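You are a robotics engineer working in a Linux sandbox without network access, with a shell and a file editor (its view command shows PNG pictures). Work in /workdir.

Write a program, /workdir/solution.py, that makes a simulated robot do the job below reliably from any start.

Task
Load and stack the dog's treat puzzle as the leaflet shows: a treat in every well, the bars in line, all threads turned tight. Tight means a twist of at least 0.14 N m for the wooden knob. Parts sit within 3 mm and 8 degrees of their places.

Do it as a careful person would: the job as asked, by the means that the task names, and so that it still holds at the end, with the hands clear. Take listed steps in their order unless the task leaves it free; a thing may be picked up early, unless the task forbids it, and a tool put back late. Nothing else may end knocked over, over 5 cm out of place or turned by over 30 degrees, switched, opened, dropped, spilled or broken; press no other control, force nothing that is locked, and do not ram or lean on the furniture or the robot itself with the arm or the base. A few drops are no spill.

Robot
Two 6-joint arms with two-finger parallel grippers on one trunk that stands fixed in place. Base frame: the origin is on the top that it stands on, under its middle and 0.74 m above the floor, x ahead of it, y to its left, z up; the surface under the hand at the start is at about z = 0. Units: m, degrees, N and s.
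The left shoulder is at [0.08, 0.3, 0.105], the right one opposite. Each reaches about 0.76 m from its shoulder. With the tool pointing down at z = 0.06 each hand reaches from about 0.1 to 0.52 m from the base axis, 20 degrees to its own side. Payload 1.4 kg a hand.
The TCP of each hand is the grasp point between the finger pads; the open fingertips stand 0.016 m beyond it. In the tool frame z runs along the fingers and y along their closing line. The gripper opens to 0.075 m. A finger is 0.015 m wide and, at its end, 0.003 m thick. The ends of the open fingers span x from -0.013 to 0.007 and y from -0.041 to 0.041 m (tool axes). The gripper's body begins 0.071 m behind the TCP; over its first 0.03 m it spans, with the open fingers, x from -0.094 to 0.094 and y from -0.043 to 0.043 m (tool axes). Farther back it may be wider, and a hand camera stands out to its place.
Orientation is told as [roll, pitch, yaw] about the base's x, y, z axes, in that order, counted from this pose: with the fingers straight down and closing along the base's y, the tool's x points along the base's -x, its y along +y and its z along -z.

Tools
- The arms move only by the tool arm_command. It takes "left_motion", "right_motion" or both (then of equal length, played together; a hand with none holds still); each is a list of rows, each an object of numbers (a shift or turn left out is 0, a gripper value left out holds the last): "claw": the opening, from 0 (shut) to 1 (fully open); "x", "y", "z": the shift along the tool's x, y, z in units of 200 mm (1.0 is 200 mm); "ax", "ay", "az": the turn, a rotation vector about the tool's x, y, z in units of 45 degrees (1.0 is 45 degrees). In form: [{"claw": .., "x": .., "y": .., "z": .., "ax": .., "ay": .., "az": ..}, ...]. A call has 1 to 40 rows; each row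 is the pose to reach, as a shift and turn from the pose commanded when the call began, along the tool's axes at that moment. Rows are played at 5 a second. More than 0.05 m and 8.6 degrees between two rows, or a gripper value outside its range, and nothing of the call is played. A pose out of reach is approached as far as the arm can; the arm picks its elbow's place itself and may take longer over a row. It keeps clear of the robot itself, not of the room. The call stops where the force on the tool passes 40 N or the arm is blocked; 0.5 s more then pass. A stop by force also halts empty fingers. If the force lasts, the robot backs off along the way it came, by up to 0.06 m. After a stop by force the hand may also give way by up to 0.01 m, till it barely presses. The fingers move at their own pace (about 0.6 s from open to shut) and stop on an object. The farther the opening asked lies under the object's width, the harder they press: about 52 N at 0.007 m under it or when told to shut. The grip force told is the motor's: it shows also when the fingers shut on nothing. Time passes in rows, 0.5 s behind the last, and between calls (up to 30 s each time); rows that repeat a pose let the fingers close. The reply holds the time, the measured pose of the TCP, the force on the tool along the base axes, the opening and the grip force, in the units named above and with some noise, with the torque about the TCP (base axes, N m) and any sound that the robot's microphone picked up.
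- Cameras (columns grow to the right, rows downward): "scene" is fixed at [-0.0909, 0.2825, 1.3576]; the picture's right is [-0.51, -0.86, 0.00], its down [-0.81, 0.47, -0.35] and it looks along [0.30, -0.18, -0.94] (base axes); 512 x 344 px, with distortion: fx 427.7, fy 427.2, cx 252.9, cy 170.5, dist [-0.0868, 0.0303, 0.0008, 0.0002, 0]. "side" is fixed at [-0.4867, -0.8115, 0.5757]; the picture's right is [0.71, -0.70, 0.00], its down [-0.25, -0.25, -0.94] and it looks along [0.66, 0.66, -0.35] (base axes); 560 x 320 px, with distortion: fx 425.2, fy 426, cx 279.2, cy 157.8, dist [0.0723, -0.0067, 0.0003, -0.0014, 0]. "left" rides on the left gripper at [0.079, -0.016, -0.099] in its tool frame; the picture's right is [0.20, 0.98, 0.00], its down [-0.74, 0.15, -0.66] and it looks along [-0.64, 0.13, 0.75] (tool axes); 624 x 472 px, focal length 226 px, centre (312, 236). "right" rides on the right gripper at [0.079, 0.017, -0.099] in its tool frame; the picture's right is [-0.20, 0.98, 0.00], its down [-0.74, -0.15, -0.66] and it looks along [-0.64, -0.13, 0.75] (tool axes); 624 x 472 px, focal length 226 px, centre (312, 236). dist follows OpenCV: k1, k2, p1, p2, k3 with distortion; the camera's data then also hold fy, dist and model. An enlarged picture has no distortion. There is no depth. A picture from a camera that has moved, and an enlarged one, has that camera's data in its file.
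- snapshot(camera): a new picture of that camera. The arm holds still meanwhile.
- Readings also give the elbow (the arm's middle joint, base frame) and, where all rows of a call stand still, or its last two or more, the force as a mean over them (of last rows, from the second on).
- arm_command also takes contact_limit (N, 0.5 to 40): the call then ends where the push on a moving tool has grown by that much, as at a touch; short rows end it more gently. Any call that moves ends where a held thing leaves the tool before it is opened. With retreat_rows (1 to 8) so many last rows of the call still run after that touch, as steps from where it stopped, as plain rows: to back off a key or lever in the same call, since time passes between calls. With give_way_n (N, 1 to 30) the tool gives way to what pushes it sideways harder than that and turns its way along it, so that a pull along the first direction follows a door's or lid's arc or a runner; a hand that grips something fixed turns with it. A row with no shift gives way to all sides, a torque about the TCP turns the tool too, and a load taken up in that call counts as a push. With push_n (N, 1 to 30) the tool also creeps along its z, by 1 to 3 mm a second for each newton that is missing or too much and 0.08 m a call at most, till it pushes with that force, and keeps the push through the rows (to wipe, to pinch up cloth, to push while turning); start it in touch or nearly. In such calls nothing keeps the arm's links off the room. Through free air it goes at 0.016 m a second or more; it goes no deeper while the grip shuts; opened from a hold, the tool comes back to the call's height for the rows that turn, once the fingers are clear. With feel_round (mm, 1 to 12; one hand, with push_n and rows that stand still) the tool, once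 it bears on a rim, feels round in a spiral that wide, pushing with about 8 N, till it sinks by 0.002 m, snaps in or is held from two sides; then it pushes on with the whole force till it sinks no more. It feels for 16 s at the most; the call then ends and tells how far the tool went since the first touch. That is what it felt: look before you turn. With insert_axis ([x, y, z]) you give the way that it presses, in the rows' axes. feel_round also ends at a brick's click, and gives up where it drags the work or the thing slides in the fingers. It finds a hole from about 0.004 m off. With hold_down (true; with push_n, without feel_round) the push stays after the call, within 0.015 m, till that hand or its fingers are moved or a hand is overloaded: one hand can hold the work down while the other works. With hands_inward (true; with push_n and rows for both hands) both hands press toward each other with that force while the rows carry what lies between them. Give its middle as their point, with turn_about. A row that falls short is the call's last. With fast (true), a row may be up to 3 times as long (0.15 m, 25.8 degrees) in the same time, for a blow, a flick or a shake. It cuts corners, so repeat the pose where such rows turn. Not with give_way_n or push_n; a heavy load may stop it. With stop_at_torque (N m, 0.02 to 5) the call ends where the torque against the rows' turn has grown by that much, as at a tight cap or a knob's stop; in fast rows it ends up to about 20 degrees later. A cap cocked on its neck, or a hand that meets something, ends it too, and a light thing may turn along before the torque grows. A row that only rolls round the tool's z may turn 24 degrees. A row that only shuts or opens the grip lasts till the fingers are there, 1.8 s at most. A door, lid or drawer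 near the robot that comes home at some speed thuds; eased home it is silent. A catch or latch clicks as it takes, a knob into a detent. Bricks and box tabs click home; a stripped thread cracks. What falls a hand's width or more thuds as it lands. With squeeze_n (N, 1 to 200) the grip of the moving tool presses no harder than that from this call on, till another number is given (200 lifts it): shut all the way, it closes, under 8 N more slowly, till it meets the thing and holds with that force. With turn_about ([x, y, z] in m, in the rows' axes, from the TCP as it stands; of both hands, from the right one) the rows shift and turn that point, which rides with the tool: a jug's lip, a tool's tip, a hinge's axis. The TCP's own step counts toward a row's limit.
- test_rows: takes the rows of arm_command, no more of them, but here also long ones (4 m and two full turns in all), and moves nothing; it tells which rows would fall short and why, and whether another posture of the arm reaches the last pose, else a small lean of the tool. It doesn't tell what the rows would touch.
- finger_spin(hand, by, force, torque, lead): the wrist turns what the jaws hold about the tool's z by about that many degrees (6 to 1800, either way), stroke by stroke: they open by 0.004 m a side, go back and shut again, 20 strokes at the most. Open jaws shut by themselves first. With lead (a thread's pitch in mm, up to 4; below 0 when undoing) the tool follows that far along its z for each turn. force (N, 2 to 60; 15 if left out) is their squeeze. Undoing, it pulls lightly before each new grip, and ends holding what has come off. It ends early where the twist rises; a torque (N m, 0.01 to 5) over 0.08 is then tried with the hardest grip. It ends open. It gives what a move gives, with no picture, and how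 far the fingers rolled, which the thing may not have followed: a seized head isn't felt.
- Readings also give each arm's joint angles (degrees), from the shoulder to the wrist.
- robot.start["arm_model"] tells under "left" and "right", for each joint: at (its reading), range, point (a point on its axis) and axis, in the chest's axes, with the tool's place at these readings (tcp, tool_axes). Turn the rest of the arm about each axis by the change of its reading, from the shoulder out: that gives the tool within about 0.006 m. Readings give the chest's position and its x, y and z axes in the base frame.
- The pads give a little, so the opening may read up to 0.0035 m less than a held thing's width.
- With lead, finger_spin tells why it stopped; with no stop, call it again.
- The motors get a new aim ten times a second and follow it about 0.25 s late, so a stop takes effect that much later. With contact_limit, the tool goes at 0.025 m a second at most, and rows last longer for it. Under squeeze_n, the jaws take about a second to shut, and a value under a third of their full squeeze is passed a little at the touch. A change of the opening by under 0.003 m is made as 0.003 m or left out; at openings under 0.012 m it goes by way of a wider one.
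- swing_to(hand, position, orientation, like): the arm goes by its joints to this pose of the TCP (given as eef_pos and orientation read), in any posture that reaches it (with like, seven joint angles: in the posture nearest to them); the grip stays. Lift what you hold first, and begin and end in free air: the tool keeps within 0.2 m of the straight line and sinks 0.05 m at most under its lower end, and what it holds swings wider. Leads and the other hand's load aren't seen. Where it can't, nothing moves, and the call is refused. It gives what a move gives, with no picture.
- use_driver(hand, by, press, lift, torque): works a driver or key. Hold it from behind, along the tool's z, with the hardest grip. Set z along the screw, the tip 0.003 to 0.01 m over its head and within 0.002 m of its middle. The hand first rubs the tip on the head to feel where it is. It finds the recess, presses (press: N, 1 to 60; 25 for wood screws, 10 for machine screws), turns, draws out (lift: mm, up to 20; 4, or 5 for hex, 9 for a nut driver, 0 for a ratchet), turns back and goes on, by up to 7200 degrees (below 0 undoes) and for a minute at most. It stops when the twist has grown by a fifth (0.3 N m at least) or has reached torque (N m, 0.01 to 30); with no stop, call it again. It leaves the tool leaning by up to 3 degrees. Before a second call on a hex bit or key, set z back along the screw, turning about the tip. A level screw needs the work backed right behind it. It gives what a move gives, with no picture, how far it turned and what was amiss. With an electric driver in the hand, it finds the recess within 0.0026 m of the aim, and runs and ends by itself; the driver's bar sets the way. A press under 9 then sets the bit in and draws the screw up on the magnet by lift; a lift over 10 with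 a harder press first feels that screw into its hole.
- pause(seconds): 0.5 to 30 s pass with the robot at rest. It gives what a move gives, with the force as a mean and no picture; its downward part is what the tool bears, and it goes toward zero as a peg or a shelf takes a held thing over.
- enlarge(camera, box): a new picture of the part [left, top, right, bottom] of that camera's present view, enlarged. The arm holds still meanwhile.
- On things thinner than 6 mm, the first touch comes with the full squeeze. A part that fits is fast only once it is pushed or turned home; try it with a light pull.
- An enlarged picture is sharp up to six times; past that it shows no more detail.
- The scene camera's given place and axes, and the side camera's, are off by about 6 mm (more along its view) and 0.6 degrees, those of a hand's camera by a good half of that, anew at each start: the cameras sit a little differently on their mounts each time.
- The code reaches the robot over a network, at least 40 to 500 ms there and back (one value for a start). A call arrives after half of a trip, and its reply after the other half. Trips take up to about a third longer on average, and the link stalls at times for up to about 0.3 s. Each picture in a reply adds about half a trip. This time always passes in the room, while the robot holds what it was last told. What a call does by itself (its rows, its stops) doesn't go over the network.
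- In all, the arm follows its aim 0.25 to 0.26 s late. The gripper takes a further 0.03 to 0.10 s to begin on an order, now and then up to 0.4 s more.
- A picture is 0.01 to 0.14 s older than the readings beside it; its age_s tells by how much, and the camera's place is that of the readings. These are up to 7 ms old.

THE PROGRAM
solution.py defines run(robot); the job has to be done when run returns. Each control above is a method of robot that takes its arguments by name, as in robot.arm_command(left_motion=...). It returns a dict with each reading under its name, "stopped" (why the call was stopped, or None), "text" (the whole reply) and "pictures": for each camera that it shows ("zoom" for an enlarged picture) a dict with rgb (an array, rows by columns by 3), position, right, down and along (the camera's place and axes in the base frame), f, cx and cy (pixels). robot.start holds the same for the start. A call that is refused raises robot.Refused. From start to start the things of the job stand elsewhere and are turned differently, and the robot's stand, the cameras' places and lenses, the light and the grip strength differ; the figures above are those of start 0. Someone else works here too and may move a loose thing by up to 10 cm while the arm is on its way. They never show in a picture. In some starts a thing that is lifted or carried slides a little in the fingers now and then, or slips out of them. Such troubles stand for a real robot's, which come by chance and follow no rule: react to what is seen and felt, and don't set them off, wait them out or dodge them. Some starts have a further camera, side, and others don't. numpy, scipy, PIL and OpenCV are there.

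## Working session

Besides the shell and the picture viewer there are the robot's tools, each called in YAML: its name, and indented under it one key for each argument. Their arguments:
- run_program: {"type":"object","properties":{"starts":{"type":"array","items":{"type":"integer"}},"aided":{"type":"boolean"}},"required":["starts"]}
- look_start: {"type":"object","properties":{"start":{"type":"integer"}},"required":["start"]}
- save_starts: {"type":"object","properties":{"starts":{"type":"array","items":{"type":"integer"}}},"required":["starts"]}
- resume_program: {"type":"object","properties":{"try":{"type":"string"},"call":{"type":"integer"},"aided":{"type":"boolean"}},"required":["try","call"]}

Start 0 reads:
time_s: 0.0
left_eef_pos: [0.3969, 0.2956, 0.1209]
left_orientation: [-0.4, 0.4, 0.1]
left_force: [-0.1, 0.1, 0.0]
left_torque: [-0.01, -0.03, -0.01]
left_opening: 0.0749
left_grip_force: 0.0
left_joint angles: [0.5, 24.8, 0.0, 75.3, 80.3, 89.6, 0.6]
left_elbow: [0.191, 0.299, 0.3451]
right_eef_pos: [0.3961, -0.2952, 0.1241]
right_orientation: [0.4, 1.2, 0.1]
right_force: [-0.2, 0.4, 0.3]
right_torque: [0.03, -0.03, 0.04]
right_opening: 0.0749
right_grip_force: 0.1
right_joint angles: [0.6, 25.4, 0.0, 73.8, 82.0, 89.6, 0.5]
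right_elbow: [0.1931, -0.2989, 0.3429]
chest position: [-0.0001, 0.0002, 0.105]
chest axes: [[1.0, 0.0, 0.0], [0.0, 1.0, 0.0], [0.0, 0.0, 1.0]]
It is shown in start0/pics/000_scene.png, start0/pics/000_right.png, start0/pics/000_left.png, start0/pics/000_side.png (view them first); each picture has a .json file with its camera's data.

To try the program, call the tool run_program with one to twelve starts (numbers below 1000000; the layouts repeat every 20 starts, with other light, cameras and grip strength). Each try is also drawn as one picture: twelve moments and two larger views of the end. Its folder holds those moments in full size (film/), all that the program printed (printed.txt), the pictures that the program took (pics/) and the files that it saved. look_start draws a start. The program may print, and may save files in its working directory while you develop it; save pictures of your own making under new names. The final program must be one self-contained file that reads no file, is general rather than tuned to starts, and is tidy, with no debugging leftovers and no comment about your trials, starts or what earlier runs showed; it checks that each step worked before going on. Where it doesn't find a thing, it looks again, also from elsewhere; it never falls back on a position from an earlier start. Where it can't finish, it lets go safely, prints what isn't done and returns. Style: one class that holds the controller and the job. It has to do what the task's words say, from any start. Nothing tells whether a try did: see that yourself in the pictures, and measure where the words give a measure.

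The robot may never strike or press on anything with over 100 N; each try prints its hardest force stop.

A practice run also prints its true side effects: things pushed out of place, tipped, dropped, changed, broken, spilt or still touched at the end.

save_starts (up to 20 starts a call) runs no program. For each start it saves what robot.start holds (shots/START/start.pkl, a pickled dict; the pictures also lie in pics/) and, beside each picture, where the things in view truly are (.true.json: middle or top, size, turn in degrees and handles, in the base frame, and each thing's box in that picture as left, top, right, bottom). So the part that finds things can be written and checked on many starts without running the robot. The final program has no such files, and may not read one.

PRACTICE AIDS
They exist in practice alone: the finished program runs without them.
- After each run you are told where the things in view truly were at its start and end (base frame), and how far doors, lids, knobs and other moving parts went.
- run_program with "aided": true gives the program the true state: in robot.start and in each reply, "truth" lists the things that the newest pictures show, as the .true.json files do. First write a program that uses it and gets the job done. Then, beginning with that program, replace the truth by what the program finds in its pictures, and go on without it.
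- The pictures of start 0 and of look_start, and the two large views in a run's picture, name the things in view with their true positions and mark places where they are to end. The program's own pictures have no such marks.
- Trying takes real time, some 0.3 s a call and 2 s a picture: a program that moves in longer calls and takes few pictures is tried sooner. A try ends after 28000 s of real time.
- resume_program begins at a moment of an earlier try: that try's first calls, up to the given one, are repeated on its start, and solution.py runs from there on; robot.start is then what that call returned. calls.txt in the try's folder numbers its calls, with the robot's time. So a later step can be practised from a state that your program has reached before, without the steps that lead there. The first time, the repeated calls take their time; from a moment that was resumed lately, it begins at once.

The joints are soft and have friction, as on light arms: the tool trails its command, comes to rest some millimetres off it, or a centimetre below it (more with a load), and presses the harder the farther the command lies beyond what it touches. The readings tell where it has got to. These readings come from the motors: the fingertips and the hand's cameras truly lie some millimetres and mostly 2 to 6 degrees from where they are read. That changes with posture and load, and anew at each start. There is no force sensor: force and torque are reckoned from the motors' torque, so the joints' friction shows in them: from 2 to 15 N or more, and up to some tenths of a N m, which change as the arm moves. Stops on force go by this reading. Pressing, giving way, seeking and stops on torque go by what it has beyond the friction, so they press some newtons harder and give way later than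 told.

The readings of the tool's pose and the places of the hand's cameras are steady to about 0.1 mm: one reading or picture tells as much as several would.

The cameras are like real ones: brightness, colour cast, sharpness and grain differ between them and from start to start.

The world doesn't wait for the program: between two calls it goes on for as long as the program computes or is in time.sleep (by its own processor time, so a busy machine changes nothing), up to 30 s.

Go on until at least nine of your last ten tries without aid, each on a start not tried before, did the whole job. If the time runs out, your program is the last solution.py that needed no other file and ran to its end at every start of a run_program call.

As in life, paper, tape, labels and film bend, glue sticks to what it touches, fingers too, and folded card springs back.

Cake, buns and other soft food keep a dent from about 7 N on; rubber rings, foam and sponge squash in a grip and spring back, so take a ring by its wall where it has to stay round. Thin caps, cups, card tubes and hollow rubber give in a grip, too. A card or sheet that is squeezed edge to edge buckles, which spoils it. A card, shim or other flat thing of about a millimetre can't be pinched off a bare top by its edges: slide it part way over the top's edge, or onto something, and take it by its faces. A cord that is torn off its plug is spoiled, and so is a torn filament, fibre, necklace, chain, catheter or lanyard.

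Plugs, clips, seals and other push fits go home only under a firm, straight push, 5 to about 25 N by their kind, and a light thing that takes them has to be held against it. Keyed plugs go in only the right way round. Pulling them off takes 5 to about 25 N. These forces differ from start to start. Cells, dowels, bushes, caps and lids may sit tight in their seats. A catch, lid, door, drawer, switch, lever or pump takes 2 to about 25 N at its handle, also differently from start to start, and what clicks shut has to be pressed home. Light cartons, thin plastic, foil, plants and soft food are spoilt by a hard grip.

```bash
cd /workdir && ls -laR . | head -50 && cat start0/pics/*.json
```

```text
.:
total 16
drwxr-xr-x  4 agent agent 4096 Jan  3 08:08 .
drwxr-xr-x 22 root  root  4096 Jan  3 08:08 ..
drwxr-xr-x  2 agent agent 4096 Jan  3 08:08 pics
drwxr-xr-x  3 agent agent 4096 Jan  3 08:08 start0

./pics:
total 8
drwxr-xr-x 2 agent agent 4096 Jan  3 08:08 .
drwxr-xr-x 4 agent agent 4096 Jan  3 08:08 ..

./start0:
total 12
drwxr-xr-x 3 agent agent 4096 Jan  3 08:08 .
drwxr-xr-x 4 agent agent 4096 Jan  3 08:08 ..
drwxr-xr-x 2 agent agent 4096 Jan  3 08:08 pics

./start0/pics:
total 1332
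drwxr-xr-x 2 agent agent   4096 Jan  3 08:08 .
drwxr-xr-x 3 agent agent   4096 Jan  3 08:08 ..
-rw-r--r-- 1 agent agent    198 Jan  1  1970 000_left.json
-rw-r--r-- 1 agent agent 411778 Jan  1  1970 000_left.png
-rw-r--r-- 1 agent agent    198 Jan  1  1970 000_right.json
-rw-r--r-- 1 agent agent 352483 Jan  1  1970 000_right.png
-rw-r--r-- 1 agent agent    278 Jan  1  1970 000_scene.json
-rw-r--r-- 1 agent agent 276470 Jan  1  1970 000_scene.png
-rw-r--r-- 1 agent agent    278 Jan  1  1970 000_side.json
-rw-r--r-- 1 agent agent 287332 Jan  1  1970 000_side.png
{"position": [0.3176, 0.2799, 0.2198], "right": [-0.2044, 0.9789, -0.0059], "down": [0.742, 0.1589, 0.6513], "along": [0.6385, 0.1288, -0.7588], "f": 226.3, "cx": 312.0, "cy": 236.0, "age_s": 0.131}{"position": [0.3186, -0.2791, 0.2251], "right": [0.203, 0.9792, 0.0024], "down": [0.751, -0.1572, 0.6413], "along": [0.6284, -0.1283, -0.7673], "f": 226.3, "cx": 312.0, "cy": 236.0, "age_s": 0.118}{"position": [-0.0909, 0.2825, 1.3576], "right": [-0.5068, -0.8621, 0.0], "down": [-0.8067, 0.4743, -0.3525], "along": [0.3038, -0.1786, -0.9358], "f": 427.7, "cx": 252.9, "cy": 170.5, "fy": 427.2, "dist": [-0.0868, 0.0303, 0.0008, 0.0002, 0], "model": "radial", "age_s": 0.143}{"position": [-0.4867, -0.8115, 0.5757], "right": [0.7101, -0.7041, 0.0], "down": [-0.2476, -0.2497, -0.9361], "along": [0.6591, 0.6648, -0.3516], "f": 425.2, "cx": 279.2, "cy": 157.8, "fy": 426.0, "dist": [0.0723, -0.0067, 0.0003, -0.0014, 0], "model": "radial", "age_s": 0.14}
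```

View /workdir/start0/pics/000_scene.png

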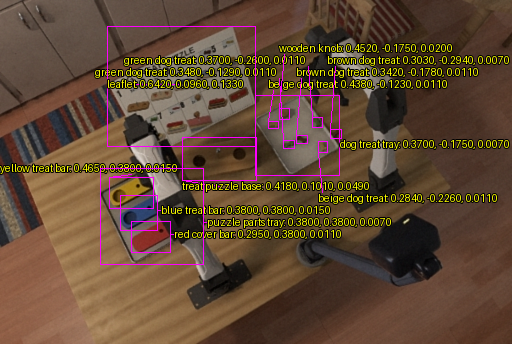

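View /workdir/start0/pics/000_right.png

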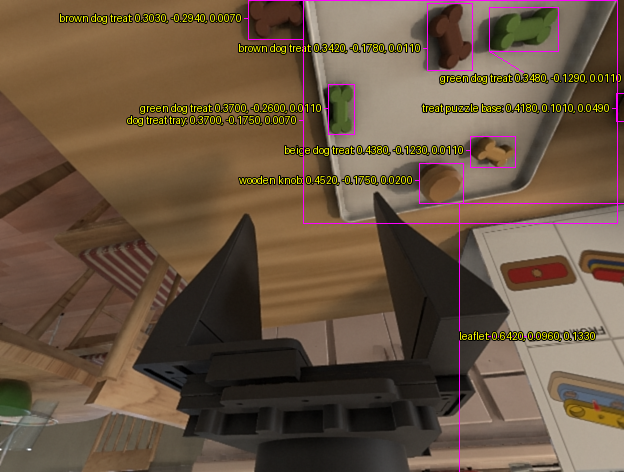

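View /workdir/start0/pics/000_left.png

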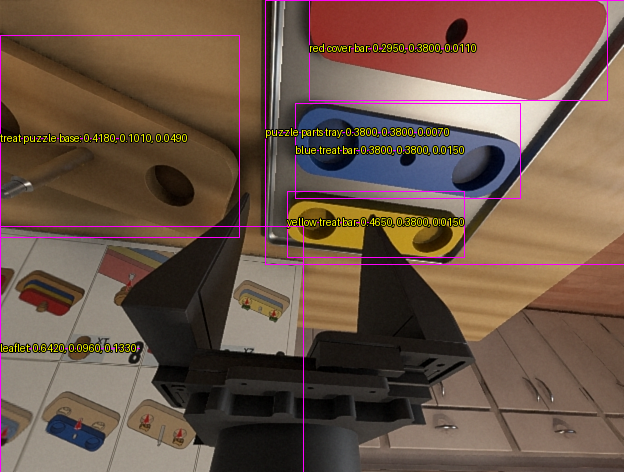

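View /workdir/start0/pics/000_side.png

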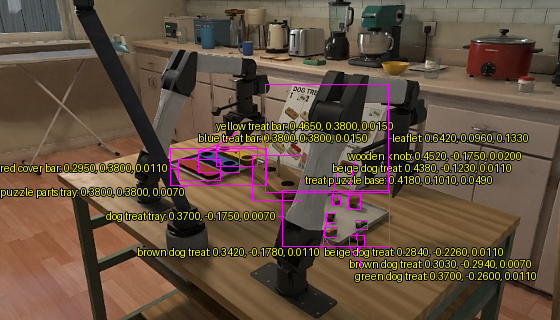

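save_starts:
  starts: [0,1,2,3,4,5,6,7,8,9,10,11,12,13,14,15,16,17,18,19]

```text
shots/0: start.pkl, pics/000_scene.true.json, pics/000_right.true.json, pics/000_left.true.json, pics/000_side.true.json
shots/1: start.pkl, pics/000_scene.true.json, pics/000_right.true.json, pics/000_left.true.json, pics/000_side.true.json
shots/2: start.pkl, pics/000_scene.true.json, pics/000_right.true.json, pics/000_left.true.json, pics/000_side.true.json
shots/3: start.pkl, pics/000_scene.true.json, pics/000_right.true.json, pics/000_left.true.json, pics/000_side.true.json
shots/4: start.pkl, pics/000_scene.true.json, pics/000_right.true.json, pics/000_left.true.json, pics/000_side.true.json
shots/5: start.pkl, pics/000_scene.true.json, pics/000_right.true.json, pics/000_left.true.json, pics/000_side.true.json
shots/6: start.pkl, pics/000_scene.true.json, pics/000_right.true.json, pics/000_left.true.json, pics/000_side.true.json
shots/7: start.pkl, pics/000_scene.true.json, pics/000_right.true.json, pics/000_left.true.json, pics/000_side.true.json
shots/8: start.pkl, pics/000_scene.true.json, pics/000_right.true.json, pics/000_left.true.json, pics/000_side.true.json
shots/9: start.pkl, pics/000_scene.true.json, pics/000_right.true.json, pics/000_left.true.json, pics/000_side.true.json
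shots/10: start.pkl, pics/000_scene.true.json, pics/000_right.true.json, pics/000_left.true.json, pics/000_side.true.json
shots/11: start.pkl, pics/000_scene.true.json, pics/000_right.true.json, pics/000_left.true.json, pics/000_side.true.json
shots/12: start.pkl, pics/000_scene.true.json, pics/000_right.true.json, pics/000_left.true.json, pics/000_side.true.json
shots/13: start.pkl, pics/000_scene.true.json, pics/000_right.true.json, pics/000_left.true.json, pics/000_side.true.json
shots/14: start.pkl, pics/000_scene.true.json, pics/000_right.true.json, pics/000_left.true.json, pics/000_side.true.json
shots/15: start.pkl, pics/000_scene.true.json, pics/000_right.true.json, pics/000_left.true.json, pics/000_side.true.json
shots/16: start.pkl, pics/000_scene.true.json, pics/000_right.true.json, pics/000_left.true.json, pics/000_side.true.json
shots/17: start.pkl, pics/000_scene.true.json, pics/000_right.true.json, pics/000_left.true.json, pics/000_side.true.json
shots/18: start.pkl, pics/000_scene.true.json, pics/000_right.true.json, pics/000_left.true.json, pics/000_side.true.json
shots/19: start.pkl, pics/000_scene.true.json, pics/000_right.true.json, pics/000_left.true.json, pics/000_side.true.json
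```

```bash
cd /workdir && ls -la shots/0 shots/0/pics; cat shots/0/pics/000_scene.true.json; python3 -c "
import pickle
d=pickle.load(open('shots/0/start.pkl','rb'))
for k,v in d.items():
    if k=='pictures':
        for c,p in v.items(): print(c,{a:(b if a!='rgb' else b.shape) for a,b in p.items()})
    else: print(k,repr(v))
"; nproc; free -g; python3 -V; pip list 2>/dev/null
```

```text
shots/0:
total 2784
drwxr-xr-x  3 agent agent    4096 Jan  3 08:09 .
drwxr-xr-x 22 agent agent    4096 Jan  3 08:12 ..
drwxr-xr-x  2 agent agent    4096 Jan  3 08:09 pics
-rw-r--r--  1 agent agent 2838353 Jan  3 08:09 start.pkl

shots/0/pics:
total 1340
drwxr-xr-x 2 agent agent   4096 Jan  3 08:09 .
drwxr-xr-x 3 agent agent   4096 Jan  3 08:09 ..
-rw-r--r-- 1 agent agent    198 Jan  1  1970 000_left.json
-rw-r--r-- 1 agent agent 425853 Jan  1  1970 000_left.png
-rw-r--r-- 1 agent agent   2218 Jan  1  1970 000_left.true.json
-rw-r--r-- 1 agent agent    198 Jan  1  1970 000_right.json
-rw-r--r-- 1 agent agent 348957 Jan  1  1970 000_right.png
-rw-r--r-- 1 agent agent   2301 Jan  1  1970 000_right.true.json
-rw-r--r-- 1 agent agent    278 Jan  1  1970 000_scene.json
-rw-r--r-- 1 agent agent 268737 Jan  1  1970 000_scene.png
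-rw-r--r-- 1 agent agent   2457 Jan  1  1970 000_scene.true.json
-rw-r--r-- 1 agent agent    278 Jan  1  1970 000_side.json
-rw-r--r-- 1 agent agent 278743 Jan  1  1970 000_side.png
-rw-r--r-- 1 agent agent   2429 Jan  1  1970 000_side.true.json
{"time_s": 0.0, "things": [{"name": "treat puzzle base", "centre": [0.418, 0.101, 0.049], "size": [0.24, 0.11, 0.099], "yaw": 71.0, "tilt": 0, "foot_top_z": [0.0, 0.099], "box": [182, 137, 256, 180]}, {"name": "beige dog treat", "centre": [0.438, -0.123, 0.011], "size": [0.035, 0.02, 0.013], "yaw": 59.0, "tilt": 0, "foot_top_z": [0.004, 0.017], "box": [268, 121, 278, 128]}, {"name": "beige dog treat", "centre": [0.284, -0.226, 0.011], "size": [0.035, 0.02, 0.013], "yaw": 173.0, "tilt": 0, "foot_top_z": [0.004, 0.017], "box": [318, 141, 327, 152]}, {"name": "blue treat bar", "centre": [0.38, 0.38, 0.015], "size": [0.2, 0.056, 0.022], "yaw": -90.0, "tilt": 0, "foot_top_z": [0.004, 0.026], "box": [120, 195, 157, 230]}, {"name": "brown dog treat", "centre": [0.342, -0.178, 0.011], "size": [0.035, 0.02, 0.013], "yaw": -154.0, "tilt": 0, "foot_top_z": [0.004, 0.017], "box": [296, 135, 307, 143]}, {"name": "brown dog treat", "centre": [0.303, -0.294, 0.007], "size": [0.035, 0.02, 0.013], "yaw": 94.0, "tilt": 0, "foot_top_z": [0.0, 0.013], "box": [330, 129, 341, 138]}, {"name": "yellow treat bar", "centre": [0.465, 0.38, 0.015], "size": [0.2, 0.056, 0.022], "yaw": -90.0, "tilt": 0, "foot_top_z": [0.004, 0.026], "box": [109, 177, 153, 208]}, {"name": "green dog treat", "centre": [0.348, -0.129, 0.011], "size": [0.035, 0.02, 0.013], "yaw": -95.0, "tilt": 0, "foot_top_z": [0.004, 0.017], "box": [283, 140, 294, 148]}, {"name": "green dog treat", "centre": [0.37, -0.26, 0.011], "size": [0.035, 0.02, 0.013], "yaw": 173.0, "tilt": 0, "foot_top_z":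 [0.004, 0.017], "box": [312, 117, 322, 127]}, {"name": "red cover bar", "centre": [0.295, 0.38, 0.011], "size": [0.2, 0.056, 0.014], "yaw": -90.0, "tilt": 0, "foot_top_z": [0.004, 0.018], "box": [131, 221, 170, 252]}, {"name": "wooden knob", "centre": [0.452, -0.175, 0.02], "size": [0.036, 0.036, 0.032], "yaw": 90.0, "tilt": 0, "foot_top_z": [0.004, 0.036], "box": [279, 108, 289, 119]}, {"name": "puzzle parts tray", "centre": [0.38, 0.38, 0.007], "size": [0.25, 0.27, 0.014], "yaw": -90.0, "tilt": 0, "foot_top_z": [0.0, 0.014], "box": [100, 168, 203, 264]}, {"name": "dog treat tray", "centre": [0.37, -0.175, 0.007], "size": [0.2, 0.24, 0.014], "yaw": -90.0, "tilt": 0, "foot_top_z": [0.0, 0.014], "box": [255, 95, 339, 175]}, {"name": "leaflet", "centre": [0.642, 0.096, 0.133], "size": [0.42, 0.193, 0.265], "yaw": -90.0, "tilt": 0, "foot_top_z": [0.0, 0.265], "box": [107, 26, 255, 146]}]}stopped None
text 'time_s: 0.0\nleft_eef_pos: [0.3969, 0.2956, 0.1209]\nleft_orientation: [-0.4, 0.4, 0.1]\nleft_force: [-0.1, 0.1, 0.0]\nleft_torque: [-0.01, -0.03, -0.01]\nleft_opening: 0.0749\nleft_grip_force: 0.0\nleft_joint angles: [0.5, 24.8, 0.0, 75.3, 80.3, 89.6, 0.6]\nleft_elbow: [0.191, 0.299, 0.3451]\nright_eef_pos: [0.3961, -0.2952, 0.1241]\nright_orientation: [0.4, 1.2, 0.1]\nright_force: [-0.2, 0.4, 0.3]\nright_torque: [0.03, -0.03, 0.04]\nright_opening: 0.0749\nright_grip_force: 0.1\nright_joint angles: [0.6, 25.4, 0.0, 73.8, 82.0, 89.6, 0.5]\nright_elbow: [0.1931, -0.2989, 0.3429]\nchest position: [-0.0001, 0.0002, 0.105]\nchest axes: [[1.0, 0.0, 0.0], [0.0, 1.0, 0.0], [0.0, 0.0, 1.0]]'
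time_s 0.0
left_eef_pos [0.3969, 0.2956, 0.1209]
left_orientation [-0.4, 0.4, 0.1]
left_force [-0.1, 0.1, 0.0]
left_torque [-0.01, -0.03, -0.01]
left_opening 0.0749
left_grip_force 0.0
left_joint angles [0.5, 24.8, 0.0, 75.3, 80.3, 89.6, 0.6]
left_elbow [0.191, 0.299, 0.3451]
right_eef_pos [0.3961, -0.2952, 0.1241]
right_orientation [0.4, 1.2, 0.1]
right_force [-0.2, 0.4, 0.3]
right_torque [0.03, -0.03, 0.04]
right_opening 0.0749
right_grip_force 0.1
right_joint angles [0.6, 25.4, 0.0, 73.8, 82.0, 89.6, 0.5]
right_elbow [0.1931, -0.2989, 0.3429]
chest position [-0.0001, 0.0002, 0.105]
chest axes [[1.0, 0.0, 0.0], [0.0, 1.0, 0.0], [0.0, 0.0, 1.0]]
scene {'position': array([-0.0909,  0.2825,  1.3576]), 'right': array([-0.5068, -0.8621,  0.    ]), 'down': array([-0.8067,  0.4743, -0.3525]), 'along': array([ 0.3038, -0.1786, -0.9358]), 'f': 427.7, 'cx': 252.9, 'cy': 170.5, 'fy': 427.2, 'dist': array([-0.0868,  0.0303,  0.0008,  0.0002,  0.    ]), 'model': 'radial', 'age_s': 0.143, 'rgb': (344, 512, 3)}
right {'position': array([ 0.3186, -0.2791,  0.2251]), 'right': array([0.203 , 0.9792, 0.0024]), 'down': array([ 0.751 , -0.1572,  0.6413]), 'along': array([ 0.6284, -0.1283, -0.7673]), 'f': 226.3, 'cx': 312.0, 'cy': 236.0, 'age_s': 0.118, 'rgb': (472, 624, 3)}
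left {'position': array([0.3176, 0.2799, 0.2198]), 'right': array([-0.2044,  0.9789, -0.0059]), 'down': array([0.742 , 0.1589, 0.6513]), 'along': array([ 0.6385,  0.1288, -0.7588]), 'f': 226.3, 'cx': 312.0, 'cy': 236.0, 'age_s': 0.131, 'rgb': (472, 624, 3)}
side {'position': array([-0.4867, -0.8115,  0.5757]), 'right': array([ 0.7101, -0.7041,  0.    ]), 'down': array([-0.2476, -0.2497, -0.9361]), 'along': array([ 0.6591,  0.6648, -0.3516]), 'f': 425.2, 'cx': 279.2, 'cy': 157.8, 'fy': 426.0, 'dist': array([ 0.0723, -0.0067,  0.0003, -0.0014,  0.    ]), 'model': 'radial', 'age_s': 0.14, 'rgb': (320, 560, 3)}
arm_model {'left': {'at': [0.48, 24.78, 0.0, 75.33, 80.27, 89.6, 0.62], 'range': [[-148.0, 173.0], [-88.0, 118.0], [0.0, 0.0], [2.0, 175.0], [-88.0, 88.0], [2.0, 178.0], [-118.0, 118.0]], 'point': [[0.06, 0.3, -0.0409], [0.08, 0.2998, 0.0], [0.08, 0.2998, 0.0], [0.1906, 0.2989, 0.2397], [0.4424, 0.2967, 0.2558], [0.4814, 0.2964, 0.1816], [0.4416, 0.2965, 0.1465]], 'axis': [[0.0, 0.0, -1.0], [0.0084, 1.0, 0.0], [0.0, 0.0, 0.0], [0.0084, 1.0, 0.0], [0.0084, 1.0, 0.0], [0.9999, -0.0084, -0.0065], [0.0066, 0.0069, 1.0]], 'slides': [False, False, False, False, False, False, False], 'tcp': [0.3968, 0.2955, 0.0158], 'tool_axes': [[-1.0, -0.0024, 0.0066], [-0.0025, 1.0, -0.0069], [-0.0066, -0.0069, -1.0]]}, 'right': {'at': [0.55, 25.44, 0.0, 73.76, 81.98, 89.63, 0.5], 'range': [[-148.0, 173.0], [-88.0, 118.0], [0.0, 0.0], [2.0, 175.0], [-88.0, 88.0], [2.0, 178.0], [-118.0, 118.0]], 'point': [[0.06, -0.3, -0.0409], [0.08, -0.2998, 0.0], [0.08, -0.2998, 0.0], [0.1934, -0.2987, 0.2384], [0.4448, -0.2962, 0.2585], [0.4828, -0.2959, 0.1837], [0.4426, -0.2961, 0.1492]], 'axis': [[0.0, 0.0, 1.0], [-0.0097, 1.0, 0.0], [0.0, 0.0, 0.0], [-0.0097, 1.0, 0.0], [-0.0097, 1.0, 0.0], [-0.9997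, -0.0097, 0.0205], [-0.0205, 0.0063, -0.9998]], 'slides': [False, False, False, False, False, False, False], 'tcp': [0.3959, -0.2953, 0.0192], 'tool_axes': [[-0.9998, -0.001, 0.0205], [-0.0008, 1.0, 0.0063], [-0.0205, 0.0063, -0.9998]]}}
2
               total        used        free      shared  buff/cache   available
Mem:               3           0           3           0           0           3
Swap:              0           0           0
Python 3.13.15
```

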